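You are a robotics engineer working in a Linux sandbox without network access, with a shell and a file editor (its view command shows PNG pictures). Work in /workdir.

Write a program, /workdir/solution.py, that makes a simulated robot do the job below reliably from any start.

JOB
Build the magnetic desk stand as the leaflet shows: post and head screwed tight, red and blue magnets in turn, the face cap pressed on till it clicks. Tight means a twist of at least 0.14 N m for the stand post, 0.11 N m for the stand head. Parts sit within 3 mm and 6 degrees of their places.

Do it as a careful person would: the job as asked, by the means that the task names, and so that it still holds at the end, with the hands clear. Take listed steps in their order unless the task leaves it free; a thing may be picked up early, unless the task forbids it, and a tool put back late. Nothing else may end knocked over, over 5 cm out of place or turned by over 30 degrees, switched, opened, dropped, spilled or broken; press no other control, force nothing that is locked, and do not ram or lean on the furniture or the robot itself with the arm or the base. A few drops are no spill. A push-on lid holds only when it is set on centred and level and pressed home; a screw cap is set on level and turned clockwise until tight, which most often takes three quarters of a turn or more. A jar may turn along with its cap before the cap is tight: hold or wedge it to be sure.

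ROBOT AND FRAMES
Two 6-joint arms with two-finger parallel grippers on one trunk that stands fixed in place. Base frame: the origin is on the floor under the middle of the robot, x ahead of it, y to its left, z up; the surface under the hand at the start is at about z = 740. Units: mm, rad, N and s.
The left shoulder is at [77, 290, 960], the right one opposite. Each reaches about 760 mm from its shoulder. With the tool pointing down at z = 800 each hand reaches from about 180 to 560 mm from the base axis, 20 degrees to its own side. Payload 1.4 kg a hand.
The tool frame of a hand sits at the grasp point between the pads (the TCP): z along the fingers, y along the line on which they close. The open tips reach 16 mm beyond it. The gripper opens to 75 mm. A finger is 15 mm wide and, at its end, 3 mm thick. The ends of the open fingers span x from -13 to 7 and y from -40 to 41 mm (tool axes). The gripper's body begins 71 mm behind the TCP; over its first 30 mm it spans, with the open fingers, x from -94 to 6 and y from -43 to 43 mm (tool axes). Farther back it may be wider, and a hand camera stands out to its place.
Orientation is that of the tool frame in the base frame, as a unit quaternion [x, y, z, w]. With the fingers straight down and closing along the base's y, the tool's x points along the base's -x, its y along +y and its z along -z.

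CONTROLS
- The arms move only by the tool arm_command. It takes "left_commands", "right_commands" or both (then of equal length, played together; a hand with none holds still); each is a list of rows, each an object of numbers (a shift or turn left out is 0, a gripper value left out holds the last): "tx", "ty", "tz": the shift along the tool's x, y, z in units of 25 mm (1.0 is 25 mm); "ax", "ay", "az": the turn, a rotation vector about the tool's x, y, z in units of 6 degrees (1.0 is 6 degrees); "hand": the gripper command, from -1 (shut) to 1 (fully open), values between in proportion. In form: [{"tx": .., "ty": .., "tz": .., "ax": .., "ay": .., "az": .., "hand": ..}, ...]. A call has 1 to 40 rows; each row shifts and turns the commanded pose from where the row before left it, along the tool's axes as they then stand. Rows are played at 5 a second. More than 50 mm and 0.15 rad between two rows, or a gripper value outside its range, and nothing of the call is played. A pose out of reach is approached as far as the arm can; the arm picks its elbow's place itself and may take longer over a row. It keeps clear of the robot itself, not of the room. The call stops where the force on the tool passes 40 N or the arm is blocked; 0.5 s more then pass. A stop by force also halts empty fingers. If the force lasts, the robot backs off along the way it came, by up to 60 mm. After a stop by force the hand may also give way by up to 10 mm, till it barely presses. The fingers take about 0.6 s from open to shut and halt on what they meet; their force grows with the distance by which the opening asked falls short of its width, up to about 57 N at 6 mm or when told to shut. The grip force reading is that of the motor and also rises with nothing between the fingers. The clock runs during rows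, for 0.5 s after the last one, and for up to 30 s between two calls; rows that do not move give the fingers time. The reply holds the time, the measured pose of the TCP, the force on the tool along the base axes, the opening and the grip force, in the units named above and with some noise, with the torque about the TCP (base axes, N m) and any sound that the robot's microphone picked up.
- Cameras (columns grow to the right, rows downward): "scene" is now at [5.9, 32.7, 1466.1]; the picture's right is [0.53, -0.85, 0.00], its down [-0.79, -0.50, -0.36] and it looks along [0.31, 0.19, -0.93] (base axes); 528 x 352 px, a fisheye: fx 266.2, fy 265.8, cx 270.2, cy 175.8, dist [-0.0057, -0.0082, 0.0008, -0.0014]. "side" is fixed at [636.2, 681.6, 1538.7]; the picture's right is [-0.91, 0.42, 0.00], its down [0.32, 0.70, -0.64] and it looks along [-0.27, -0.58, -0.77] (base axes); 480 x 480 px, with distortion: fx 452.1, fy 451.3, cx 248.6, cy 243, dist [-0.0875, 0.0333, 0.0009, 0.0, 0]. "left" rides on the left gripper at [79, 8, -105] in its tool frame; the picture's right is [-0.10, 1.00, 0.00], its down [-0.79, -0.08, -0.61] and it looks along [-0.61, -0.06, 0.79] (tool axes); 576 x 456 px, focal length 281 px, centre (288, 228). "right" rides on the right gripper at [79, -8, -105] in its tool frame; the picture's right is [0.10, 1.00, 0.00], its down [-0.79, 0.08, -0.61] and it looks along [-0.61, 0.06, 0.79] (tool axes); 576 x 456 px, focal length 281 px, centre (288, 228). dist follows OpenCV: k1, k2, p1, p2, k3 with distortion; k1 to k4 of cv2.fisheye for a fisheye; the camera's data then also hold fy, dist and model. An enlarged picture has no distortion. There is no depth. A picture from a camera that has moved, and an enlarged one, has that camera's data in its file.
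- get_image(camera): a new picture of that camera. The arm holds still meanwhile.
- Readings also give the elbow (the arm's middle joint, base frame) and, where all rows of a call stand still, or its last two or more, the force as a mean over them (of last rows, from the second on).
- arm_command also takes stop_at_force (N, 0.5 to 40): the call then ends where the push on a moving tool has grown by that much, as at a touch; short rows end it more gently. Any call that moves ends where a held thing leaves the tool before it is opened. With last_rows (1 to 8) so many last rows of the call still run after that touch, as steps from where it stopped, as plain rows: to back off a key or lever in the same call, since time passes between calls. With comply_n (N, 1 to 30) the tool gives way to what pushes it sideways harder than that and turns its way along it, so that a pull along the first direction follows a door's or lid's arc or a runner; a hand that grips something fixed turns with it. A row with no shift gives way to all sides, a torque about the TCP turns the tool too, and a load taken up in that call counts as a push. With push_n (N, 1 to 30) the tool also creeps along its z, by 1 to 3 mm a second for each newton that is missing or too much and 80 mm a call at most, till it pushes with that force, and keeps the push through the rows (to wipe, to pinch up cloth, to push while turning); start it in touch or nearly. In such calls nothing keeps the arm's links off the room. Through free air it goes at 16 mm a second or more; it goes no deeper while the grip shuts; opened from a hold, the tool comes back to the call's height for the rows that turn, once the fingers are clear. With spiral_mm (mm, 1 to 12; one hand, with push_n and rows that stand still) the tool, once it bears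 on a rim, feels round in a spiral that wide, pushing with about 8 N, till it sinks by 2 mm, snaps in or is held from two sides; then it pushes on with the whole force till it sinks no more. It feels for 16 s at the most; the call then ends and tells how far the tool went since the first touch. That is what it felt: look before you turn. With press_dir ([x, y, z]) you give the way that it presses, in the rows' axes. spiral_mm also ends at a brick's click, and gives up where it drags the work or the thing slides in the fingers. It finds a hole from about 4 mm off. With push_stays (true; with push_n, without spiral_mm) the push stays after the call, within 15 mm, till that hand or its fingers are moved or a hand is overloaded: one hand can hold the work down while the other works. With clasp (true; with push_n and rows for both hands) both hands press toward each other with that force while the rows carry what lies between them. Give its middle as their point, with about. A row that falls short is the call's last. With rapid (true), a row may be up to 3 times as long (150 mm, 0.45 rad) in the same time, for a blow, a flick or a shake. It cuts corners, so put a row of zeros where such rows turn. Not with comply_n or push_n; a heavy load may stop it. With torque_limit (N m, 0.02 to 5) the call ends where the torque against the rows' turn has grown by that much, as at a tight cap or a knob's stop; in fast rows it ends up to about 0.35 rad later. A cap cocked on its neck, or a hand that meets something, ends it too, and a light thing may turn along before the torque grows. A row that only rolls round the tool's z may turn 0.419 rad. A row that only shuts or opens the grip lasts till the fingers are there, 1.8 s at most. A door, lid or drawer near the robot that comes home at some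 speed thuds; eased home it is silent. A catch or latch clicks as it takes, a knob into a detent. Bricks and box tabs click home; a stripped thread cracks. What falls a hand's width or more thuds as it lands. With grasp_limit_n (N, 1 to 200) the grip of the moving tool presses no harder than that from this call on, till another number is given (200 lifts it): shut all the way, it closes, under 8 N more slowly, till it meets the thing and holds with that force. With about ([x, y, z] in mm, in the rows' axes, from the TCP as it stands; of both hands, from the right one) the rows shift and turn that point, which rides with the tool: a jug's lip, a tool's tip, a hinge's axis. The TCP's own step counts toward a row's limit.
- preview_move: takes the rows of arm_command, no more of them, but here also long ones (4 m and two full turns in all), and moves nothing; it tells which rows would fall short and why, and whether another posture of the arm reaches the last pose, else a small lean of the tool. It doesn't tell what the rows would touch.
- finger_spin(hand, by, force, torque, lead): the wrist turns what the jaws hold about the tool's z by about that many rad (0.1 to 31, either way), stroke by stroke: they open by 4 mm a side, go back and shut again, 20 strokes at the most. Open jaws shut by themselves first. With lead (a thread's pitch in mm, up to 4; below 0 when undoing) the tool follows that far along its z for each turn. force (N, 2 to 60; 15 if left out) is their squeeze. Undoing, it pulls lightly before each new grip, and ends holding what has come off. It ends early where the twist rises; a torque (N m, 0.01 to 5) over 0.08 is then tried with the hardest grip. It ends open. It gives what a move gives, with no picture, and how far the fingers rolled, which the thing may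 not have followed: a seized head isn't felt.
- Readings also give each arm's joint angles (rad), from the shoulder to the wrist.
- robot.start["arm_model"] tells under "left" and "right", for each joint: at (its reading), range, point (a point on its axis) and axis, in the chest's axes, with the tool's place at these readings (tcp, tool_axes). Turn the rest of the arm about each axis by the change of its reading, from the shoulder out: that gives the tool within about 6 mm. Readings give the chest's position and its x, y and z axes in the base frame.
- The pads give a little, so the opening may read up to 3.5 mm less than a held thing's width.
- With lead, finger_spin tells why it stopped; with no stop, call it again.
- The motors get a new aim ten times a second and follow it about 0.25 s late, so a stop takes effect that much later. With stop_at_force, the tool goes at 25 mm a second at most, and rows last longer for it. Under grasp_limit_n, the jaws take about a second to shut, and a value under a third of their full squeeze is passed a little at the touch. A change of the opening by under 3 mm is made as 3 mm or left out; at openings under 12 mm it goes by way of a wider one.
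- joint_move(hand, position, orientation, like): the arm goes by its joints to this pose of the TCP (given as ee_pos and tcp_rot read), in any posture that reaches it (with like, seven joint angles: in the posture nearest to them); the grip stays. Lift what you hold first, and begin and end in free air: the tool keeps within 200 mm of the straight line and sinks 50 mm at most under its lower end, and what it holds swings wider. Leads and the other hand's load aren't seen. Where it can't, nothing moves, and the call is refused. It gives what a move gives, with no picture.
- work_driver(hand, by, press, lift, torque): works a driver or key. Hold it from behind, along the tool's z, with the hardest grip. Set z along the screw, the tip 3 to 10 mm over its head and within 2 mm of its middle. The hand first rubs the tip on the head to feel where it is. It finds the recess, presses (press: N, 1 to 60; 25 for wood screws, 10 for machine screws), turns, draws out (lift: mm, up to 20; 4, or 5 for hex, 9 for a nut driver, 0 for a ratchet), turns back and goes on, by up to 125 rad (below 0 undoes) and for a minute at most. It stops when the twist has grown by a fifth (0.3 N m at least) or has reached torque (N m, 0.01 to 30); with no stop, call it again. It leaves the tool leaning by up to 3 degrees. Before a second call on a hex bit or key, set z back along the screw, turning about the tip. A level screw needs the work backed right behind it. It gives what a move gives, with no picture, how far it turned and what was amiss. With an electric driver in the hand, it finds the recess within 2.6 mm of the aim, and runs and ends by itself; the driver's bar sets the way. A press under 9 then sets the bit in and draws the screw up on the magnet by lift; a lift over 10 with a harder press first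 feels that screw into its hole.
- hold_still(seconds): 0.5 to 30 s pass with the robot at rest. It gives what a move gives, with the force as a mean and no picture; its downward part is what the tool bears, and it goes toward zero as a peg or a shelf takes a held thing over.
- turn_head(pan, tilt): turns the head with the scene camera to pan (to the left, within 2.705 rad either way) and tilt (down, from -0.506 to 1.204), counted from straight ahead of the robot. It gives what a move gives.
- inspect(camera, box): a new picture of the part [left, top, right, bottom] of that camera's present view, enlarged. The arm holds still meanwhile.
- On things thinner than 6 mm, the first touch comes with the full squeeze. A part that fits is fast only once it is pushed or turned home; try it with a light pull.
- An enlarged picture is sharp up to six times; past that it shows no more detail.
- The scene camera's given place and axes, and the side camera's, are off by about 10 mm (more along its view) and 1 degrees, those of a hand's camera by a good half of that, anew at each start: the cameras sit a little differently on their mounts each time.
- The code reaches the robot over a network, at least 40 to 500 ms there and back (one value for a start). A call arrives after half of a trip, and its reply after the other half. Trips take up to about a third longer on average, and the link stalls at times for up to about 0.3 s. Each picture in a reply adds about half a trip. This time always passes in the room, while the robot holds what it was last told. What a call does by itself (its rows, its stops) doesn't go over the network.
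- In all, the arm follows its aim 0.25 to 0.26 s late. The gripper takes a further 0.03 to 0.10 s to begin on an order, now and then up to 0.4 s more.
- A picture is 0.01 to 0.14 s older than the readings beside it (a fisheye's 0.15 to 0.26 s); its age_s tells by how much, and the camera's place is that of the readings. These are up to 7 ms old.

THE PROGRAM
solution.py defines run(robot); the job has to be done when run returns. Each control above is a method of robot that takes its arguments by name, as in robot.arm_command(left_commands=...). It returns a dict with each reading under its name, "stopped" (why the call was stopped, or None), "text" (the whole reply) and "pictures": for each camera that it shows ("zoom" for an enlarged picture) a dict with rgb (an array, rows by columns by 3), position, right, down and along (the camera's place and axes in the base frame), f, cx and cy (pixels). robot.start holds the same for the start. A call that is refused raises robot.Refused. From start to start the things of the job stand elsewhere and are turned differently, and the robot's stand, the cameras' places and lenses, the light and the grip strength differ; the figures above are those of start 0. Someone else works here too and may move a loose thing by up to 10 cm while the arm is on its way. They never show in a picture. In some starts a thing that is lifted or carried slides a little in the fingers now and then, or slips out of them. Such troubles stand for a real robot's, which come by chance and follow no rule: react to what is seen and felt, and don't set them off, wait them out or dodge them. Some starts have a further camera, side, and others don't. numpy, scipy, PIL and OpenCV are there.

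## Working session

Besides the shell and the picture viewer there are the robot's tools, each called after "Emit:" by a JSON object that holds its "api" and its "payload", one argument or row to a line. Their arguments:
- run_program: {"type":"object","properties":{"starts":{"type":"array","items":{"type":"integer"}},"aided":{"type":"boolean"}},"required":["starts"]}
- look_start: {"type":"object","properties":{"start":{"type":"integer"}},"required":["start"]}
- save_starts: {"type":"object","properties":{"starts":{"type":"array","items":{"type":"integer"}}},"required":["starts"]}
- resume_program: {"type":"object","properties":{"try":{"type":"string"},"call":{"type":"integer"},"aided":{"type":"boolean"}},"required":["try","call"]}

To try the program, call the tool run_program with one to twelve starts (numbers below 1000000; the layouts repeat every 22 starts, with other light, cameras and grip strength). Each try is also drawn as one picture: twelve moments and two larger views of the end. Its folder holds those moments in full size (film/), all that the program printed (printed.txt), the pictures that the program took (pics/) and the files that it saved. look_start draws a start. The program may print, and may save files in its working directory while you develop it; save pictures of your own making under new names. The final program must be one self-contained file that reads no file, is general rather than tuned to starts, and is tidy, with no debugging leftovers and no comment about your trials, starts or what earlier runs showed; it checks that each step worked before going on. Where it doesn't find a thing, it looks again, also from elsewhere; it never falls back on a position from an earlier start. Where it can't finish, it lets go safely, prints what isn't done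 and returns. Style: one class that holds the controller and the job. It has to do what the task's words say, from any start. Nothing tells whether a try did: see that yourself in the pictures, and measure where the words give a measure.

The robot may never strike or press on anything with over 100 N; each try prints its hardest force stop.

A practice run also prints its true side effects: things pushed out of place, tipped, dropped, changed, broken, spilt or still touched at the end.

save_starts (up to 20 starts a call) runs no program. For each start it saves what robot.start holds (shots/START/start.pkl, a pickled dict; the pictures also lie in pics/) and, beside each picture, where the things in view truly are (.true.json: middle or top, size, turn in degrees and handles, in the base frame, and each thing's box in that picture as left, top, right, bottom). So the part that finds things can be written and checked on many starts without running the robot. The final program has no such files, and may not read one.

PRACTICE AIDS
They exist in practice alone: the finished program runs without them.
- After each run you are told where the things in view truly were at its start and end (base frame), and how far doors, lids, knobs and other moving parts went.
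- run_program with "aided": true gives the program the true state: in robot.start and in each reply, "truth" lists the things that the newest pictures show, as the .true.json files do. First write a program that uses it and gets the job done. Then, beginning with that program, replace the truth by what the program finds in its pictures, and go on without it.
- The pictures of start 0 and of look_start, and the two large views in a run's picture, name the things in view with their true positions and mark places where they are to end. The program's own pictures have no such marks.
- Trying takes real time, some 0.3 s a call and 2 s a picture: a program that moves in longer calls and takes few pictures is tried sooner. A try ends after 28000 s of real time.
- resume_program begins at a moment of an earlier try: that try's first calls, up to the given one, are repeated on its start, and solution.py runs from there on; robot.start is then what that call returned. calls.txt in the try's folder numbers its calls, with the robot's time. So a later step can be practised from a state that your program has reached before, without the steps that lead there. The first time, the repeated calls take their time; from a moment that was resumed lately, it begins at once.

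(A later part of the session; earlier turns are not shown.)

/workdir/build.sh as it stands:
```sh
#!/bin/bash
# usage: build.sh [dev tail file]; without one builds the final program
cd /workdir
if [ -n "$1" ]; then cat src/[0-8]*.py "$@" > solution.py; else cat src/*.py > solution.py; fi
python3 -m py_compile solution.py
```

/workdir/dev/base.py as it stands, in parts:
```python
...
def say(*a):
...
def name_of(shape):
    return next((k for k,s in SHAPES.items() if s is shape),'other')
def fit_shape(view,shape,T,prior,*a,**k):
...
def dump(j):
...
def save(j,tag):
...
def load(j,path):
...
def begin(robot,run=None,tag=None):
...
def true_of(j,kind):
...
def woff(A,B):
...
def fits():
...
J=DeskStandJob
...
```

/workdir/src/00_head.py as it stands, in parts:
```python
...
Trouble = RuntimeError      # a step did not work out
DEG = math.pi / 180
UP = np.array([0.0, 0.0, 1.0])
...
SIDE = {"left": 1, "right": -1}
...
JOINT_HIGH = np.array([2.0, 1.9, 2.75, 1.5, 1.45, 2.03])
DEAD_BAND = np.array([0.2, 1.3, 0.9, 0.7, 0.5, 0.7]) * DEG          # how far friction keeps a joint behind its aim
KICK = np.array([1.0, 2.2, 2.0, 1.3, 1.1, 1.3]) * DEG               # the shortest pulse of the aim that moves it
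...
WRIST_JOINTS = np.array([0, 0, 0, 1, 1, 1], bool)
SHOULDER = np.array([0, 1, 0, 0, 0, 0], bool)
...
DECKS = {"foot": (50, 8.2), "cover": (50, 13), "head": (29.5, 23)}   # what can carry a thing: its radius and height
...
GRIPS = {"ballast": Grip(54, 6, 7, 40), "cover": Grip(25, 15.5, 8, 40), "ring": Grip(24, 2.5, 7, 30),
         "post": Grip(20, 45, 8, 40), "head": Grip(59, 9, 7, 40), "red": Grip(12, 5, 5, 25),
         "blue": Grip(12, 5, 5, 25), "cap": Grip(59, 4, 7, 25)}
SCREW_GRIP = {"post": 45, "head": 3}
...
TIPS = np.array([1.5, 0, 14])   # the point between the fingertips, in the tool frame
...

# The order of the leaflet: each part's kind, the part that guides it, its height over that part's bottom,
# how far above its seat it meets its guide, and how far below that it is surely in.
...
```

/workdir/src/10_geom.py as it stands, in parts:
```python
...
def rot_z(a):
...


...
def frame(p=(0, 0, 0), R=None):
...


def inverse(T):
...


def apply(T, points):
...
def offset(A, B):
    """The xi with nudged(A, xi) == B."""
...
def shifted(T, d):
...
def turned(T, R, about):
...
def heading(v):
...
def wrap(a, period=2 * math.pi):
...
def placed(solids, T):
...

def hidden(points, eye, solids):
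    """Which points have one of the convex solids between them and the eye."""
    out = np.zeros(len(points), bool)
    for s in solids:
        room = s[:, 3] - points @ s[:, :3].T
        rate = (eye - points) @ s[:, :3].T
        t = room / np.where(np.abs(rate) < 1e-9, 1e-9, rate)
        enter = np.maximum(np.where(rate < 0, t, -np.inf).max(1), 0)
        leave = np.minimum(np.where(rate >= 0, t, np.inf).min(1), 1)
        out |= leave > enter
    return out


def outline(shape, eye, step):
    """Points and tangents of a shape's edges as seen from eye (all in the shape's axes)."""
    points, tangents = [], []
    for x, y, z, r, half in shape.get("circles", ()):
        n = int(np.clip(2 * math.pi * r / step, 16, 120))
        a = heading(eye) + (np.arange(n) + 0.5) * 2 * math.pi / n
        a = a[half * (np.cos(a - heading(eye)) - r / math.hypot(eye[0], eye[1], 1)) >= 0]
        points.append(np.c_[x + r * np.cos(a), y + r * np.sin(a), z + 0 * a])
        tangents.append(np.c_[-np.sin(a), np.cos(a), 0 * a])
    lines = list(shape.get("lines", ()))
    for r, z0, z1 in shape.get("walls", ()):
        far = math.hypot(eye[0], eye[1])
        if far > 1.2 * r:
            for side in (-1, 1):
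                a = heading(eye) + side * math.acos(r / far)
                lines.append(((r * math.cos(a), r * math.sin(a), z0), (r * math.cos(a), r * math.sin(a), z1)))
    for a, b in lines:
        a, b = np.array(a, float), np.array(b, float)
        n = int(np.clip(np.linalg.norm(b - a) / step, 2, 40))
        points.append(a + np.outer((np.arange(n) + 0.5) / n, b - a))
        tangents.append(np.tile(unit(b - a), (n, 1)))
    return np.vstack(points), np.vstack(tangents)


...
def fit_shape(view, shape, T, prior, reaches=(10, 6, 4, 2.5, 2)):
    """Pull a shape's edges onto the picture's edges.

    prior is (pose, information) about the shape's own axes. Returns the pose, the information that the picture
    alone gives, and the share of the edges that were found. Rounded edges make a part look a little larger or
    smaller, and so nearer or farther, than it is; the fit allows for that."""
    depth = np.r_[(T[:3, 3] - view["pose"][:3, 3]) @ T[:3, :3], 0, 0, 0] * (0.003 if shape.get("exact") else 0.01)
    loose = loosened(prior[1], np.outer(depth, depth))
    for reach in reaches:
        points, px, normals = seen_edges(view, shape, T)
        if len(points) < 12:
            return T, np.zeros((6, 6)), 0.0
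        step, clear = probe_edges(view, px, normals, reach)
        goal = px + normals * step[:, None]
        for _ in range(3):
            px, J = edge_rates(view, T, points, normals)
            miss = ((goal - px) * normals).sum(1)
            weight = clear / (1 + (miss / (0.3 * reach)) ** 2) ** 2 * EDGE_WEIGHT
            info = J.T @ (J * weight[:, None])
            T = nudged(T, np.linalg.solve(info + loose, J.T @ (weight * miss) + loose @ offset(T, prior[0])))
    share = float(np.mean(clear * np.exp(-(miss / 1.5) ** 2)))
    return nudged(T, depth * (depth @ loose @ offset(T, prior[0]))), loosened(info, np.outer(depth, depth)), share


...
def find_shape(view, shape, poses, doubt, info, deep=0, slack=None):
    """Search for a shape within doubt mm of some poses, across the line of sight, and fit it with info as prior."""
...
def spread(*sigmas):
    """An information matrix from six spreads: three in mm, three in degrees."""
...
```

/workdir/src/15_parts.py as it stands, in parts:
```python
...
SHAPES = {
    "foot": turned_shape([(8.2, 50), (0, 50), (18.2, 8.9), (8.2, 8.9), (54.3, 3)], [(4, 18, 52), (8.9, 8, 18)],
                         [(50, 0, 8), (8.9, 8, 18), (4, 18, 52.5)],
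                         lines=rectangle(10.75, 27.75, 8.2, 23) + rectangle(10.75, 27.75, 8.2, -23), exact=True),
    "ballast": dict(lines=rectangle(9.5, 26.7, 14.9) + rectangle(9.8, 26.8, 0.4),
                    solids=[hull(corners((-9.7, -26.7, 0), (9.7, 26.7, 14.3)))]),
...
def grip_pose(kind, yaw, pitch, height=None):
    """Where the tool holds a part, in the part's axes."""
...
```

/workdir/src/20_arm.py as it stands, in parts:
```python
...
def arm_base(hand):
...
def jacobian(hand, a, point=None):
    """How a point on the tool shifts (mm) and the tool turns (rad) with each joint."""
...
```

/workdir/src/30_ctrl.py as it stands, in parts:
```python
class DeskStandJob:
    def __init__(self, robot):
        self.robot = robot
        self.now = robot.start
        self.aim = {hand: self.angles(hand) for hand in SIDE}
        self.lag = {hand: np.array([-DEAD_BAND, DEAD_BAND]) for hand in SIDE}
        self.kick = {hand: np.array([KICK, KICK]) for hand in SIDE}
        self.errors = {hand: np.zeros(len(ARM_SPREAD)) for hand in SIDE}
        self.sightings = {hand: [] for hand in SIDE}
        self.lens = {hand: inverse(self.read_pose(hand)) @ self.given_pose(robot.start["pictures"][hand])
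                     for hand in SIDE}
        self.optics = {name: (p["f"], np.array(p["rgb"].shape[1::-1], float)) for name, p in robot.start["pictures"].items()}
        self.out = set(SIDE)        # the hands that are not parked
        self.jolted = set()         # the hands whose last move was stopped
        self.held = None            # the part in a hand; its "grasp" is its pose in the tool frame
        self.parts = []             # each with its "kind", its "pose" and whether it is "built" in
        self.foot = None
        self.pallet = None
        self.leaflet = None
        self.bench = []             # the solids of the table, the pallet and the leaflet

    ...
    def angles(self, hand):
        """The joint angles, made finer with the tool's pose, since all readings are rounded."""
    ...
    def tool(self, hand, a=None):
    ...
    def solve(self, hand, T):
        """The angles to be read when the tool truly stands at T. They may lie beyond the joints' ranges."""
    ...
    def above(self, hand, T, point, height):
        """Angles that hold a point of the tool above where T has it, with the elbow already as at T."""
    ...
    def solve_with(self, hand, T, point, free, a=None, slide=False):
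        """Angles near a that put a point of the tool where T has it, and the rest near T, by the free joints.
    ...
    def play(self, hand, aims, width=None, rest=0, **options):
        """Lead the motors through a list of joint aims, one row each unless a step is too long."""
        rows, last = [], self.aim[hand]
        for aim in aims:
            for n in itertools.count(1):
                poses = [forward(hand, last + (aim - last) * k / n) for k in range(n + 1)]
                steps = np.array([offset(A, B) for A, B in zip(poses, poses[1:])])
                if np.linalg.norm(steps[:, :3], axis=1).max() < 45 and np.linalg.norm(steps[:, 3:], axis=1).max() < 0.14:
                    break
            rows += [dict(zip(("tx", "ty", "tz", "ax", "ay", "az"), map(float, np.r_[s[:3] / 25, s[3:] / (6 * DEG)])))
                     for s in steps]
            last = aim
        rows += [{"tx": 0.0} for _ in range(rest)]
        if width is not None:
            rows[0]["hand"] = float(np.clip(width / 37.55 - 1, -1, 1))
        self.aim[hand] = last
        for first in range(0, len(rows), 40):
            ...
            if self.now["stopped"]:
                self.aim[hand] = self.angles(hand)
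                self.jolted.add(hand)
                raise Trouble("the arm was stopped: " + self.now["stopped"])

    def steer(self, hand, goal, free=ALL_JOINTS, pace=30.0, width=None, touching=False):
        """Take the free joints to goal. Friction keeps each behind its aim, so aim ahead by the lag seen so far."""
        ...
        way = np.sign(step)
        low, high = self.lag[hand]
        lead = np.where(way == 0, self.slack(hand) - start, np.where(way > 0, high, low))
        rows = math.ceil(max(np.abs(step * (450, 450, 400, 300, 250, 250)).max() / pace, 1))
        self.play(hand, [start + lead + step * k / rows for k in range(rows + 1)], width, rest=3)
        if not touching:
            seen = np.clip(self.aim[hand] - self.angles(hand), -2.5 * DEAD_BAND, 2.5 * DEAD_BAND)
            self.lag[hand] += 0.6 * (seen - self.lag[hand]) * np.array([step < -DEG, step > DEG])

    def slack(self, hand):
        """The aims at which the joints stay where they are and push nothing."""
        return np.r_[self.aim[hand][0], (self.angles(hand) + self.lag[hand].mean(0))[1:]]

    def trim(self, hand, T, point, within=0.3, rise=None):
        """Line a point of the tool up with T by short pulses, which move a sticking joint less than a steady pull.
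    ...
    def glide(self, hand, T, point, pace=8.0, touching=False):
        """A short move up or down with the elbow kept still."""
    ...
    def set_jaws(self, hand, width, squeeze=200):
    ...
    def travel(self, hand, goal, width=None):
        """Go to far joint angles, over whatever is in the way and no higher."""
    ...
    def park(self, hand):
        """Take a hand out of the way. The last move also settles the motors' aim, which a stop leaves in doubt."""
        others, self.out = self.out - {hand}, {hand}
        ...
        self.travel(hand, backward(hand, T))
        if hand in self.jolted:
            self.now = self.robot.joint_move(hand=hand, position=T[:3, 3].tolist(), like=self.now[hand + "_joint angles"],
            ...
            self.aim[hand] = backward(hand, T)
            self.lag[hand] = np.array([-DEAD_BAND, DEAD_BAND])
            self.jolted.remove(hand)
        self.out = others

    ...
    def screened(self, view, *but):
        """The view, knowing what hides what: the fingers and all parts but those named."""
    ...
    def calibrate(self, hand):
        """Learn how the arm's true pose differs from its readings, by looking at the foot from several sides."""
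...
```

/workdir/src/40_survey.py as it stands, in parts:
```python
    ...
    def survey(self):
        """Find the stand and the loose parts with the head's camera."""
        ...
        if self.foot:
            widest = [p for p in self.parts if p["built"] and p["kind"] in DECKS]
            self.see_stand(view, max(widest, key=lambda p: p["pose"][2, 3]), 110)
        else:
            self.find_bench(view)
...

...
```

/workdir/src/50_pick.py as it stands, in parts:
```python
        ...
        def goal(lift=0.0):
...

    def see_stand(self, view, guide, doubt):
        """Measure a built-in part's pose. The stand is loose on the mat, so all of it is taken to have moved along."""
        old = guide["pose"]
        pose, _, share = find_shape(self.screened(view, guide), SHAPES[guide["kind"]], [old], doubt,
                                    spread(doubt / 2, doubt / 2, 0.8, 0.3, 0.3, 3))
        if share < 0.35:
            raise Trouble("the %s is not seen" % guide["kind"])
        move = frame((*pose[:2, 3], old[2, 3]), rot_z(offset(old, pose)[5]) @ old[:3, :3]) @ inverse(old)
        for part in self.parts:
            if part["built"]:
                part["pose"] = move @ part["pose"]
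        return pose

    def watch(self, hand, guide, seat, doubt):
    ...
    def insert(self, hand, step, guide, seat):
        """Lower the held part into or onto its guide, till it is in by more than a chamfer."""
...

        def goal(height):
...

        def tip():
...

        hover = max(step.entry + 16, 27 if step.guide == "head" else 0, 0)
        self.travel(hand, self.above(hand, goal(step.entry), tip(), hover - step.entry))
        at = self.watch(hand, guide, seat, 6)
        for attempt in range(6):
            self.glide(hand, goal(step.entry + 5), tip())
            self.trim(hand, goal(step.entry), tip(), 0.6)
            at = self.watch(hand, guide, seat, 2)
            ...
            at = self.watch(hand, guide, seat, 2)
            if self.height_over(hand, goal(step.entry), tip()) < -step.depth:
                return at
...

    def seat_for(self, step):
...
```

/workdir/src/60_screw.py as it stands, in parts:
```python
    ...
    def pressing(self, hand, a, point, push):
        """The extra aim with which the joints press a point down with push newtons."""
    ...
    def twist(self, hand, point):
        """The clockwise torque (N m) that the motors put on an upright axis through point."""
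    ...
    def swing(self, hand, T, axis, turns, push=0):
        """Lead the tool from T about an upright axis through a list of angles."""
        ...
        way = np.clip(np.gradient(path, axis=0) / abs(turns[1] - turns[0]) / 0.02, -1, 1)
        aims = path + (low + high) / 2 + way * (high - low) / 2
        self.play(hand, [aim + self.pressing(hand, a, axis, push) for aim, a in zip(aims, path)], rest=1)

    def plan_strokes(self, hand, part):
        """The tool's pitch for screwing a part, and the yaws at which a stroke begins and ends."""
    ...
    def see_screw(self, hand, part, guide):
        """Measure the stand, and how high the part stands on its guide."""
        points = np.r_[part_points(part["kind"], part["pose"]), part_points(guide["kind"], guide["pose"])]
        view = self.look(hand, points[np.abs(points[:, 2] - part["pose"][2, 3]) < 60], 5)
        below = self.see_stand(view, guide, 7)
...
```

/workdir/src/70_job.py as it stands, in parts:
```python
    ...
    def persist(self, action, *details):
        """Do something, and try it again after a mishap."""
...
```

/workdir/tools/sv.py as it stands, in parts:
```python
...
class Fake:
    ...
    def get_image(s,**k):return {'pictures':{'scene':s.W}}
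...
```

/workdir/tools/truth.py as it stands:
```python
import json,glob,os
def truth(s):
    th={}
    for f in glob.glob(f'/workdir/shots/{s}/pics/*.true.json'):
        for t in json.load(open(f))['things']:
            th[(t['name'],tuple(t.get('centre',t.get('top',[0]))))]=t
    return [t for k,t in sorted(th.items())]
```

```bash
cd /workdir && cat > tools/kfit.py <<'E'
import sys;sys.path.insert(0,'/workdir/tools')
from vis import *
for run in sys.argv[1:]:
  for hand in SIDE:
    W=[w for w in pickle.load(open('runs/%s/wr.pkl'%run,'rb')) if w[0]==hand and w[2][2]>.8]
    if len(W)<20:continue
    # wrench = J^-T K (aim+Ji E - q): linear in K and in K*E approx -> nonlinear fit
    def res(x):
        out=[]
        for w in W:
            Ja=jacobian(hand,w[1],np.array([400.,0,850]));d=w[1]-w[2]+np.linalg.solve(Ja,x[6:12]*np.r_[1,1,1,DEG,DEG,DEG])
            L=jacobian(hand,w[2])/np.r_[1000,1000,1000,1,1,1][:,None]
            f=-np.linalg.solve(L.T,x[:6]*d)
            out.append(np.r_[(f[:3]-w[3])/.7,(f[3:]-w[4])/.025])
        return np.concatenate(out)
    s=least_squares(res,np.r_[80,80,80,10,10,10,np.zeros(6)],loss='soft_l1')
    print(run,hand,len(W),'K',s.x[:6],'E',s.x[6:],'res',s.fun.reshape(-1,6).std(0))
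E
python3 tools/kfit.py 024_start0 024_start3
```

```text
024_start0 left 144 K [-1.57  0.07  0.1   0.95  2.28  1.78] E [-0.52 -2.02 -0.91 -0.03 -0.07 -0.44] res [2.84 1.63 1.21 1.02 1.04 0.87]
024_start3 left 133 K [-1.63 -0.15  0.07  0.8   1.44  2.85] E [ 1.58 -0.22 -0.68  0.14 -0.03  0.12] res [2.31 1.77 1.59 1.07 1.03 0.91]
024_start3 right 61 K [-2.3   0.09 -0.06  0.06  1.82  2.54] E [   0.91   -2.17 -109.84    0.13   -0.06   -0.23] res [3.   2.41 1.5  0.87 0.92 0.67]
```

```bash
cd /workdir && cat > /tmp/k2.py <<'E'
import sys;sys.path.insert(0,'/workdir/tools')
from vis import *
W=[w for w in pickle.load(open('runs/024_start0/wr.pkl','rb')) if w[0]=='left']
for w in W[5:70:2]:
    L=jacobian('left',w[2])/np.r_[1000,1000,1000,1,1,1][:,None]
    tau=L.T@np.r_[w[3],w[4]]
    print((w[1]-w[2])/DEG,tau,np.array(w[3]),w[5])
E
python3 /tmp/k2.py
```

```text
[ 0.21 -0.74  0.3   0.8   0.03 -0.08] [ 0.25 -0.23 -0.67 -0.48  0.13  0.02] [ 1.9 -0.7  0.4] None
[-0.28 -1.52  1.19 -1.1   0.6  -0.77] [-0.21 -0.41 -0.91 -0.53 -0.05  0.02] [ 1.7 -1.6  1. ] None
[-0.07 -1.59  0.44 -0.43  0.62 -0.59] [-0.28  0.12 -0.53 -0.44 -0.15 -0.05] [ 1.4 -1.9 -0.9] None
[ 0.16 -1.16 -0.25  0.42  0.07 -0.01] [ 0.03  0.51  0.35  0.05 -0.01 -0.03] [ 0.   0.  -1.3] None
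[ 0.18 -0.92  0.23  0.28 -0.03 -0.01] [-0.26  0.36  0.07 -0.16 -0.1  -0.03] [ 0.5 -1.1 -1.1] None
[ 0.65 -1.23  1.21 -1.27  0.39  1.02] [-0.24 -0.29 -0.99 -0.63 -0.14 -0.07] [ 1.9 -2.   0.8] None
[ 0.29 -1.09  0.09  0.95 -0.14  0.08] [-0.01 -0.04 -0.43 -0.3   0.   -0.01] [ 1.2 -0.8 -0.4] None
[ 0.49 -1.87  0.34 -0.38 -0.83  0.8 ] [-0.09 -0.6  -1.22 -0.92  0.01  0.18] [ 3.5 -1.8  0.2] None
[ 0.46 -1.74 -0.26  1.13 -0.23  0.05] [-0.17  0.01 -0.81 -0.86 -0.09  0.13] [ 3.  -1.8 -1.1] None
[-0.29 -1.93 -0.05  0.62  0.02 -0.13] [ 0.12  0.28 -0.13 -0.32  0.06 -0.07] [ 1.1 -0.6 -1. ] None
[ 0.54  1.42 -0.4  -0.49 -0.52  0.07] [-0.06  0.05  0.43  0.37 -0.04 -0.02] [-1.3  0.2  0.6] None
[ 0.07  1.35 -0.19 -0.67  0.02 -0.91] [-0.08 -0.22  0.35  0.4  -0.03  0.08] [-1.5  0.5  1.5] None
[-0.17  0.09 -0.26  0.46  0.05  0.01] [-0.22 -0.01  0.07  0.04 -0.08 -0.04] [-0.5 -0.5  0.1] None
[ 0.01 -0.15 -0.15 -0.02 -0.07  0.04] [-0.27 -0.2  -0.48 -0.31 -0.12 -0.04] [ 0.9 -1.1 -0.1] None
[-0.02 -0.1  -0.21 -0.   -0.1   0.03] [ 0.05  0.15 -0.12 -0.17  0.05 -0.03] [ 0.7 -0.2 -0.8] None
[ 0.21 -1.54  0.02  0.5  -0.07  0.04] [-0.03  0.49 -0.05 -0.34 -0.02 -0.01] [ 1.3 -0.5 -2. ] ballast
[ 0.28  0.78 -0.88 -1.21  0.01  0.03] [0.23 1.62 1.63 0.98 0.07 0.11] [-3.   2.3 -2. ] ballast
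[ 0.33 -0.25 -0.42 -0.04 -0.01  0.03] [0.5  0.57 0.44 0.19 0.15 0.06] [-0.1  1.2 -0.9] ballast
[ 0.35  1.49 -0.39 -1.12  0.63 -0.91] [0.22 0.41 0.44 0.29 0.07 0.04] [-0.7  0.9 -0.4] ballast
[ 0.31 -0.34 -0.37 -0.01 -0.11  0.03] [0.9  0.36 0.35 0.18 0.29 0.05] [ 0.1  1.9 -0.5] ballast
[ 0.27 -0.89 -0.1   0.93 -0.11  0.03] [ 0.17  0.35  0.01 -0.21  0.05 -0.01] [ 1.  -0.2 -0.9] None
[-0.26  0.66  1.16 -1.14  0.79 -1.02] [-0.06 -0.3  -0.39 -0.11 -0.06  0.03] [ 0.6 -0.3  0.9] None
[-0.08  1.14 -0.18 -0.87  0.71 -0.79] [-0.01  0.11  0.31  0.24  0.01  0.08] [-0.6  0.4  0.3] None
[-0.1  -0.27 -0.16 -0.7  -0.17 -0.25] [ 0.13  0.03 -0.   -0.    0.11  0.05] [ 0.3  0.4 -0.1] None
[-0.05 -2.01 -0.06  0.31 -0.14  0.37] [ 0.03  0.68  0.24 -0.16 -0.01 -0.08] [ 0.7 -0.4 -2.8] ballast
[-0.01  1.21 -1.3   0.61  0.43 -0.75] [-0.18  0.88  1.39  0.92 -0.04  0.09] [-3.4  1.8 -1. ] ballast
[ 0.59  0.76 -0.29 -0.93 -0.73  0.36] [-0.34  0.8   0.97  0.56 -0.11 -0.04] [-2.3  0.5 -0.9] ballast
[ 0.46 -0.33 -0.16 -0.6  -0.61 -0.23] [-0.01  0.64  0.73  0.4   0.03  0.03] [-1.3  0.8 -0.8] ballast
[ 0.38 -0.28 -0.18 -0.08 -0.58 -0.25] [0.11 0.72 0.55 0.19 0.08 0.01] [-0.4  0.5 -1.3] ballast
[ 0.42 -0.26 -0.2  -0.04 -0.17 -0.24] [-0.33  0.43  0.19 -0.03 -0.1  -0.03] [-0.2 -0.7 -1. ] ballast
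[ 0.41 -0.32 -0.17 -0.06 -0.07 -0.25] [-0.42  0.44  0.23 -0.   -0.13  0.01] [-0.4 -0.7 -1. ] ballast
[ 0.39 -0.28 -0.21  0.3   0.04 -0.28] [ 0.38 -0.03 -0.26 -0.24  0.13  0.01] [ 1.3  0.1 -0.3] ballast
[ 0.39  1.33 -0.28 -0.99 -0.93  0.63] [-0.07  0.35  0.93  0.78  0.01  0.06] [-2.6  1.5  0.5] ballast
```

```bash
cd /workdir && python3 - <<'E'
import re
def sub(path,old,new,cnt=1):
    s=open(path).read()
    assert s.count(old)>=1,(path,old)
    open(path,'w').write(s.replace(old,new))
sub('src/00_head.py','DEAD_BAND = np.array([0.2, 1.3, 0.9, 0.7, 0.5, 0.7]) * DEG          #','DEAD_BAND = np.array([0.2, 1.25, 1.0, 0.68, 0.72, 0.77]) * DEG      #')
sub('src/30_ctrl.py','''        self.lag = {hand: np.array([-DEAD_BAND, DEAD_BAND]) for hand in SIDE}
''','''        self.lag = {hand: DEAD_BAND.copy() for hand in SIDE}
''')
sub('src/30_ctrl.py','''        self.jolted = set()         # the hands whose last move was stopped
''','''        self.unsure = set(SIDE)     # the hands whose motors' aim is only roughly known, as after a stop
''')
sub('src/30_ctrl.py','self.jolted.add(hand)','self.unsure.add(hand)')
sub('src/30_ctrl.py','''        low, high = self.lag[hand]
        lead = np.where(way == 0, self.slack(hand) - start, np.where(way > 0, high, low))
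''','''        lead = np.where(way == 0, self.slack(hand) - start, way * self.lag[hand])
''')
sub('src/30_ctrl.py','''        if not touching:
            seen = np.clip(self.aim[hand] - self.angles(hand), -2.5 * DEAD_BAND, 2.5 * DEAD_BAND)
            self.lag[hand] += 0.6 * (seen - self.lag[hand]) * np.array([step < -DEG, step > DEG])
''','''        if not touching and hand not in self.unsure:
            seen = np.clip(way * (self.aim[hand] - self.angles(hand)), 0, 2.5 * DEAD_BAND)
            self.lag[hand] += 0.15 * (seen - self.lag[hand]) * (np.abs(step) > 2 * DEG)
''')
sub('src/30_ctrl.py','''np.r_[self.aim[hand][0], (self.angles(hand) + self.lag[hand].mean(0))[1:]]''','''np.r_[self.aim[hand][0], self.angles(hand)[1:]]''')
sub('src/30_ctrl.py','''The last move also settles the motors' aim, which a stop leaves in doubt.''','''A move by joints to the same pose makes the motors' aim known again.''')
sub('src/30_ctrl.py','if hand in self.jolted:','if hand in self.unsure:')
sub('src/30_ctrl.py','''            self.lag[hand] = np.array([-DEAD_BAND, DEAD_BAND])
            self.jolted.remove(hand)
''','''            self.unsure.remove(hand)
''')
sub('src/60_screw.py','''        low, high = self.lag[hand]
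''','')
sub('src/60_screw.py','aims = path + (low + high) / 2 + way * (high - low) / 2','aims = path + way * self.lag[hand]')
# composite shapes
sub('src/10_geom.py','''    points, tangents = [], []
    for x, y, z, r, half''','''    points, tangents = [], []
    for piece, T in shape.get("pieces", ()):
        own_points, own_tangents = outline(piece, apply(inverse(T), eye), step)
        points.append(apply(T, own_points))
        tangents.append(own_tangents @ T[:3, :3].T)
    for x, y, z, r, half''')
sub('src/10_geom.py','''def hidden(points''','''def joined(pieces):
    """One shape of several, each given with its pose."""
    return dict(pieces=pieces, exact=True, solids=[s for piece, T in pieces for s in placed(piece["solids"], T)])


def hidden(points''')
sub('src/10_geom.py','share = float(np.mean(clear * np.exp(-(miss / 1.5) ** 2)))','share = float(np.sum(clear * np.exp(-(miss / 1.5) ** 2))) / max(len(miss), 24)')
sub('src/50_pick.py','''        old = guide["pose"]
        pose, _, share = find_shape(self.screened(view, guide), SHAPES[guide["kind"]], [old], doubt,
                                    spread(doubt / 2, doubt / 2, 0.8, 0.3, 0.3, 3))
        if share < 0.35:
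            raise Trouble("the %s is not seen" % guide["kind"])
        move = frame((*pose[:2, 3], old[2, 3]), rot_z(offset(old, pose)[5]) @ old[:3, :3]) @ inverse(old)
        for part in self.parts:
            if part["built"]:
                part["pose"] = move @ part["pose"]
        return pose
''','''        old, built = guide["pose"], [p for p in self.parts if p["built"]]
        stand = joined([(SHAPES[p["kind"]], inverse(old) @ p["pose"]) for p in built])
        pose, _, share = find_shape(self.screened(view, *built), stand, [old], doubt,
                                    spread(doubt / 2, doubt / 2, 0.8, 0.3, 0.3, 3))
        if share < 0.35:
            raise Trouble("the stand is not seen")
        move = frame((*pose[:2, 3], old[2, 3]), rot_z(offset(old, pose)[5]) @ old[:3, :3]) @ inverse(old)
        for part in built:
            part["pose"] = move @ part["pose"]
        return fit_shape(self.screened(view, guide), SHAPES[guide["kind"]], pose,
                         (pose, spread(0.5, 0.5, 0.5, 0.2, 0.2, 1)), (3, 2))[0]
''')
sub('src/40_survey.py','''            widest = [p for p in self.parts if p["built"] and p["kind"] in DECKS]
            self.see_stand(view, max(widest, key=lambda p: p["pose"][2, 3]), 110)
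''','''            self.see_stand(view, self.foot, 110)
''')
sub('dev/base.py',"if s is shape),'other')","if s is shape),'stand' if 'pieces' in shape else 'other')")
E
cat runs/024_start0/calls.txt | head -20; cat runs/024_start0/printed.txt | tail -20 | cut -c1-400
```

```text
1 4.7 s arm_command
2 6.6 s arm_command
3 11.4 s arm_command
4 13.2 s arm_command
5 14.9 s turn_head
6 16.2 s hold_still
7 16.6 s get_image
8 17.4 s inspect
9 17.9 s inspect
10 18.3 s inspect
11 33.6 s arm_command
12 36.2 s arm_command
13 37.8 s arm_command
14 38.2 s inspect
15 40.5 s arm_command
16 43.9 s arm_command
17 44.2 s inspect
18 47.7 s arm_command
19 49.8 s arm_command
20 50.1 s inspect
Traceback (most recent call last):
  File "solution.py", line 1653, in run
    screw(j,STEPS[4],[8]*4+[15]*3)
    ~~~~~^^^^^^^^^^^^^^^^^^^^^^^^^
  File "solution.py", line 1629, in screw
    seen,rise=j.see_screw(hand,part,guide)
              ~~~~~~~~~~~^^^^^^^^^^^^^^^^^
  File "solution.py", line 1458, in see_screw
    below = self.see_stand(view, guide, 7)
  File "solution.py", line 1335, in see_stand
    raise Trouble("the %s is not seen" % guide["kind"])
<run_path>.Trouble: the foot is not seen
```

```bash
cd /workdir && python3 - <<'E'
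def sub(path,old,new,cnt=1):
    s=open(path).read()
    assert s.count(old)>=1,(path,old)
    open(path,'w').write(s.replace(old,new))
s=open('src/00_head.py').read()
i=s.index('# The order of the leaflet')
s=s[:i]+'''# The order of the leaflet: each part's kind, the part that guides it, and the height over that part's bottom at which
# it comes to rest. Over that rest: where it is clear of all, and where it meets its guide.
Step = collections.namedtuple("Step", "kind guide height clear entry")
STEPS = [Step("ballast", "foot", 3.6, 15, 4.4)] * 2 + [
    Step("cover", "foot", 9.4, 47, 35), Step("ring", "foot", 34.3, 22, 20), Step("post", "foot", 50, 6, 5),
    Step("head", "post", 90, 6, 5)] + [Step("red", "head", 19, 12, 4)] * 3 + [
    Step("blue", "head", 19, 12, 4)] * 3 + [Step("cap", "head", 22, 9, 2)]
'''
open('src/00_head.py','w').write(s)
sub('src/50_pick.py','''        hover = max(step.entry + 16, 27 if step.guide == "head" else 0, 0)
        self.travel(hand, self.above(hand, goal(step.entry), tip(), hover - step.entry))
''','''        self.travel(hand, self.above(hand, goal(step.entry), tip(), step.clear + 14 - step.entry))
''')
sub('src/50_pick.py','''            self.glide(hand, goal(step.entry + 5), tip())
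''','''            self.trim(hand, goal(step.entry), tip(), 1.5)
            self.steer(hand, self.solve_with(hand, goal(step.entry + 5), tip(), WRIST_JOINTS | SHOULDER), SHOULDER, 6)
''') if 0 else 0
sub('src/50_pick.py','''            self.glide(hand, goal(step.entry + 5), tip())
''','''            self.glide(hand, goal(step.entry + 5 if step.kind != "cap" else step.clear + 4), tip())
''')
sub('src/50_pick.py','< -step.depth:','< -min(2.3, step.entry - 1.5):')
sub('src/50_pick.py','def see_stand(self, view, guide, doubt):','def see_stand(self, view, guide, doubt, but=None):')
sub('src/50_pick.py','inverse(old) @ p["pose"]) for p in built])','inverse(old) @ p["pose"]) for p in built if p is not but])')
sub('src/50_pick.py','self.screened(view, *built), stand','self.screened(view, *[p for p in built if p is not but]), stand')
sub('src/60_screw.py','below = self.see_stand(view, guide, 7)','below = self.see_stand(view, guide, 10, part)')
sub('src/60_screw.py','part["pose"][2, 3]) < 60], 5)','part["pose"][2, 3]) < 60], 8)')
E
cat > dev/t8.py <<'E'
START=int(os.getcwd().split('start')[-1])
def tighten(j,step,final):
    kind=step.kind;part=next(p for p in j.parts if p['kind']==kind);guide=j.seat_for(step)[0];hand=next(iter(j.out))
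    pitch,first,last=j.plan_strokes(hand,part);say('strokes',pitch/DEG,first/DEG,last/DEG)
    W=min(GRIPS[kind].width+18,75)
    G=lambda yaw:frame(part['pose'][:3,3])@grip_pose(kind,yaw,pitch,SCREW_GRIP[kind])
    mid=(first+last)/2
    j.travel(hand,j.above(hand,G(mid),TIPS,70 if kind=='post' else 40),W)
    j.see_screw(hand,part,guide)
    j.steer(hand,j.solve(hand,G(mid)),pace=8)
    for k in range(20):
        here=mid+wrap(heading(j.tool(hand)[:3,1])-math.pi/2-mid)
        j.swing(hand,G(first),part['pose'][:3,3],np.linspace(here-first,0,int(abs(here-first)/.125)+2))
        seen,rise=j.see_screw(hand,part,guide)
        T=frame(seen[:3,3])@grip_pose(kind,first,pitch,SCREW_GRIP[kind]);e=woff(T,j.tool(hand))
        j.trim(hand,T,TIPS,1.2,3);j.set_jaws(hand,0,40)
        say('grip',k,fits(),'rise',rise,'err',e[:3],woff(T,j.tool(hand))[:3],true_of(j,kind),true_of(j,'foot'),'#',j.robot.n)
        c=seen[:3,3];out=[];n=math.ceil((first-last)/((12 if rise<{'post':45.5,'head':85.5}[kind] else 80)*DEG));tight=False
        for i in range(n):
            j.swing(hand,T,c,-(first-last)*np.linspace(i,i+1,max(3,24//n))/n,8)
            out.append((j.twist(hand,c),j.now[hand+'_moment'][2],j.now[hand+'_wrist_force'][2]))
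            if out[-1][0]>.22 or abs(out[-1][1])>.17:tight=True;break
        say('  ',*np.array(out).T,woff(turned(T,rot_z(-(first-last)*(i+1)/n),c),j.tool(hand)))
        if tight:break
        j.play(hand,[j.slack(hand)],rest=1);j.set_jaws(hand,W)
    T=j.tool(hand)
    for k,push in enumerate(final):
        j.swing(hand,T,c,-np.linspace(k,k+1,3)*2*DEG,push);now=j.now;j.robot.get_image(camera=hand)
        say('twist',k,j.twist(hand,c),now[hand+'_moment'][2],now[hand+'_wrist_force'],woff(T,j.tool(hand)),true_of(j,kind),true_of(j,'foot'))
    j.play(hand,[j.slack(hand)],rest=1);j.set_jaws(hand,W)
    say('end',j.see_screw(hand,part,guide)[1],fits())
    j.glide(hand,shifted(j.tool(hand),70*UP),TIPS)
_misfit=J.misfit
def misfit(j,hand,part,*a):
    r=_misfit(j,hand,part,*a);say('  truth',true_of(j,part['kind']),true_of(j,'foot'))
    return (0,0) if part['kind'] in('post','head','cap') else r
J.misfit=misfit
def press(j):
    part=next(p for p in j.parts if p['kind']=='cap');hand=next(iter(j.out));guide=j.seat_for(STEPS[-1])[0]
    top=part['pose'][:3,3]+16*UP;yaw=heading(top-arm_base(hand))
    for pitch in np.arange(10,56,5)*DEG:
        T=frame(top)@grip_pose('cap',yaw,pitch,1e-6)
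        if j.solve(hand,T)[2]>.85:break
    j.travel(hand,j.above(hand,T,TIPS,15),0);j.set_jaws(hand,0,20)
    j.trim(hand,T,TIPS,.6);j.glide(hand,shifted(T,-2*UP),TIPS,3,touching=True)
    a=j.angles(hand)
    for push in(3,6,10,14,18,22,26,30):
        j.play(hand,[a+j.lag[hand]*SHOULDER+j.pressing(hand,a,top,push)],rest=2);now=j.now;j.robot.get_image(camera=hand)
        say('press',push,now[hand+'_wrist_force'],woff(T,j.tool(hand)),true_of(j,'cap'))
    j.play(hand,[j.slack(hand)],rest=1);j.glide(hand,shifted(T,30*UP),TIPS)
    j.misfit(hand,part,guide,frame((0,0,19)))
def run(robot):
    j=begin(robot)
    global VERB
    try:
        j.survey()
        j.calibrate('right');j.calibrate('left');save(j,'cal')
        for i,step in enumerate(STEPS):
            VERB=int(i>=4)
            j.persist(j.place,step)
            if step.kind=='post':tighten(j,step,[8]*3 if START!=3 else [8]*4+[15]*4+[25]*10)
            if step.kind=='head':tighten(j,step,[8]*3 if START!=1 else [8]*4+[15]*4+[25]*10)
        press(j)
    finally:dump(j)
E
./build.sh dev/base.py dev/t8.py
```

```text
(no output)
```

Emit:
{"api": "run_program", "payload": {
  "starts": [0,1,3],
  "aided": true
}}

```text
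start 0: the program crashed; ended at 988 s after 505 calls; force stops 0; side effects: none; picture: runs/025_start0/film.png
truly, at the start (base frame, mm): ballast weight middle [345.0, 185.0, 759.0], turned -87.0 degrees; ballast weight middle [410.0, 185.0, 759.0], turned -94.0 degrees; foot cover middle [530.0, 374.0, 764.0], turned -153.0 degrees; trim ring middle [365.0, 315.0, 757.0], turned -90.0 degrees; red magnet middle [608.0, 64.0, 746.0], turned 130.0 degrees; blue magnet middle [437.0, -108.0, 758.0], turned 151.0 degrees; red magnet middle [411.0, -69.0, 758.0], turned 22.0 degrees; blue magnet middle [298.0, -106.0, 758.0], turned -91.0 degrees; red magnet middle [400.0, -216.0, 758.0], turned -90.0 degrees; blue magnet middle [340.0, -216.0, 758.0], turned -90.0 degrees; stand post middle [515.0, 185.0, 800.0], turned -90.0 degrees; stand head middle [543.0, -94.0, 763.0], turned 141.0 degrees; face cap middle [572.0, -243.0, 760.0], turned -43.0 degrees; desk stand pallet middle [440.0, 50.0, 751.0], turned -90.0 degrees; stand foot middle [480.0, 50.0, 780.0], turned -90.0 degrees
truly, at the end (base frame, mm): ballast weight middle [506.0, 56.0, 763.0], turned -90.0 degrees; ballast weight middle [358.0, 32.0, 759.0], turned -135.0 degrees; foot cover middle [391.0, 58.0, 772.0], turned 158.0 degrees; trim ring middle [365.0, 315.0, 757.0], turned -90.0 degrees; red magnet middle [608.0, 64.0, 746.0], turned 130.0 degrees; blue magnet middle [437.0, -108.0, 758.0], turned 151.0 degrees; red magnet middle [411.0, -69.0, 758.0], turned 22.0 degrees; blue magnet middle [298.0, -106.0, 758.0], turned -90.0 degrees; red magnet middle [400.0, -216.0, 758.0], turned -90.0 degrees; blue magnet middle [340.0, -216.0, 758.0], turned -90.0 degrees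; stand post middle [515.0, 185.0, 800.0], turned -90.0 degrees; stand head middle [543.0, -94.0, 763.0], turned 141.0 degrees; face cap middle [572.0, -243.0, 760.0], turned -43.0 degrees
Traceback (most recent call last):
  File "solution.py", line 1664, in run
    j.persist(j.place,step)
    ~~~~~~~~~^^^^^^^^^^^^^^
  File "solution.py", line 1507, in persist
    raise last
  File "solution.py", line 1503, in persist
    self.recover()
    ~~~~~~~~~~~~^^
  File "solution.py", line 1488, in recover
    self.survey()
    ~~~~~~~~~~~^^
  File "solution.py", line 1157, in survey
    self.see_stand(view, self.foot, 110)
    ~~~~~~~~~~~~~~^^^^^^^^^^^^^^^^^^^^^^
  File "solution.py", line 1342, in see_stand
    raise Trouble("the stand is not seen")
<run_path>.Trouble: the stand is not seen

start 1: the program crashed; ended at 1005 s after 531 calls; force stops 0; side effects: none; picture: runs/025_start1/film.png
truly, at the start (base frame, mm): ballast weight middle [345.0, 235.0, 759.0], turned -87.0 degrees; ballast weight middle [410.0, 235.0, 759.0], turned -94.0 degrees; foot cover middle [512.0, 409.0, 764.0], turned 100.0 degrees; trim ring middle [365.0, 365.0, 757.0], turned -90.0 degrees; red magnet middle [337.0, -135.0, 758.0], turned -90.0 degrees; blue magnet middle [433.0, -108.0, 758.0], turned 5.0 degrees; red magnet middle [556.0, 24.0, 758.0], turned 118.0 degrees; blue magnet middle [478.0, -124.0, 758.0], turned -85.0 degrees; red magnet middle [400.0, -166.0, 758.0], turned -90.0 degrees; blue magnet middle [340.0, -166.0, 758.0], turned -90.0 degrees; stand post middle [515.0, 235.0, 800.0], turned -90.0 degrees; stand head middle [541.0, -53.0, 763.0], turned -108.0 degrees; face cap middle [565.0, -218.0, 760.0], turned 143.0 degrees; desk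 stand pallet middle [440.0, 100.0, 751.0], turned -90.0 degrees; stand foot middle [480.0, 100.0, 780.0], turned -90.0 degrees
truly, at the end (base frame, mm): ballast weight middle [501.0, 101.0, 763.0], turned -88.0 degrees; ballast weight middle [455.0, 100.0, 763.0], turned -89.0 degrees; foot cover middle [478.0, 100.0, 774.0], turned 58.0 degrees; trim ring middle [478.0, 100.0, 792.0], turned -129.0 degrees; red magnet middle [337.0, -135.0, 758.0], turned -90.0 degrees; blue magnet middle [433.0, -108.0, 758.0], turned 5.0 degrees; red magnet middle [556.0, 24.0, 758.0], turned 118.0 degrees; blue magnet middle [478.0, -124.0, 758.0], turned -85.0 degrees; red magnet middle [400.0, -166.0, 758.0], turned -90.0 degrees; blue magnet middle [340.0, -166.0, 758.0], turned -90.0 degrees; stand post middle [478.0, 100.0, 850.0], turned 164.0 degrees; stand head middle [377.0, 21.0, 763.0], turned -105.0 degrees; face cap middle [565.0, -218.0, 760.0], turned 143.0 degrees
Traceback (most recent call last):
  File "solution.py", line 1664, in run
    j.persist(j.place,step)
    ~~~~~~~~~^^^^^^^^^^^^^^
  File "solution.py", line 1507, in persist
    raise last
  File "solution.py", line 1503, in persist
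    self.recover()
    ~~~~~~~~~~~~^^
  File "solution.py", line 1488, in recover
    self.survey()
    ~~~~~~~~~~~^^
  File "solution.py", line 1157, in survey
    self.see_stand(view, self.foot, 110)
    ~~~~~~~~~~~~~~^^^^^^^^^^^^^^^^^^^^^^
  File "solution.py", line 1342, in see_stand
    raise Trouble("the stand is not seen")
<run_path>.Trouble: the stand is not seen

start 3: the program crashed; ended at 960 s after 569 calls; force stops 2, the hardest at 40 N; side effects: none; picture: runs/025_start3/film.png
truly, at the start (base frame, mm): ballast weight middle [345.0, 135.0, 759.0], turned -87.0 degrees; ballast weight middle [410.0, 135.0, 759.0], turned -94.0 degrees; foot cover middle [478.0, 293.0, 764.0], turned 71.0 degrees; trim ring middle [365.0, 265.0, 757.0], turned -90.0 degrees; red magnet middle [585.0, 34.0, 758.0], turned 152.0 degrees; blue magnet middle [335.0, 34.0, 758.0], turned 154.0 degrees; red magnet middle [508.0, -72.0, 758.0], turned -45.0 degrees; blue magnet middle [431.0, -132.0, 758.0], turned 158.0 degrees; red magnet middle [400.0, -266.0, 758.0], turned -90.0 degrees; blue magnet middle [340.0, -266.0, 758.0], turned -90.0 degrees; stand post middle [515.0, 135.0, 800.0], turned -90.0 degrees; stand head middle [486.0, -217.0, 763.0], turned 93.0 degrees; face cap middle [547.0, -291.0, 760.0], turned -90.0 degrees; desk stand pallet middle [440.0, 0.0, 751.0], turned -90.0 degrees; stand foot middle [480.0, 0.0, 780.0], turned -90.0 degrees
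truly, at the end (base frame, mm): ballast weight middle [503.0, 2.0, 763.0], turned -91.0 degrees; ballast weight middle [456.0, 4.0, 763.0], turned -91.0 degrees; foot cover middle [480.0, 3.0, 774.0], turned 25.0 degrees; trim ring middle [480.0, 3.0, 792.0], turned -117.0 degrees; red magnet middle [498.0, 5.0, 917.0], turned -151.0 degrees; blue magnet middle [335.0, 34.0, 758.0], turned 154.0 degrees; red magnet middle [418.0, -257.0, 758.0], turned -133.0 degrees; blue magnet middle [431.0, -132.0, 758.0], turned 158.0 degrees; red magnet middle [472.0, -13.0, 917.0], turned -8.0 degrees; blue magnet middle [340.0, -266.0, 758.0], turned -90.0 degrees; stand post middle [480.0, 3.0, 849.0], turned 134.0 degrees; stand head middle [480.0, 3.0, 903.0], turned 95.0 degrees; face cap middle [547.0, -291.0, 760.0], turned -90.0 degrees
Traceback (most recent call last):
  File "solution.py", line 1664, in run
    j.persist(j.place,step)
    ~~~~~~~~~^^^^^^^^^^^^^^
  File "solution.py", line 1507, in persist
    raise last
  File "solution.py", line 1504, in persist
    return action(*details)
  File "solution.py", line 1412, in place
    hand, guide, seat = self.fetch(step)
                        ~~~~~~~~~~^^^^^^
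  File "solution.py", line 1331, in fetch
    raise Trouble("the %s cannot be taken" % step.kind)
<run_path>.Trouble: the red cannot be taken
```

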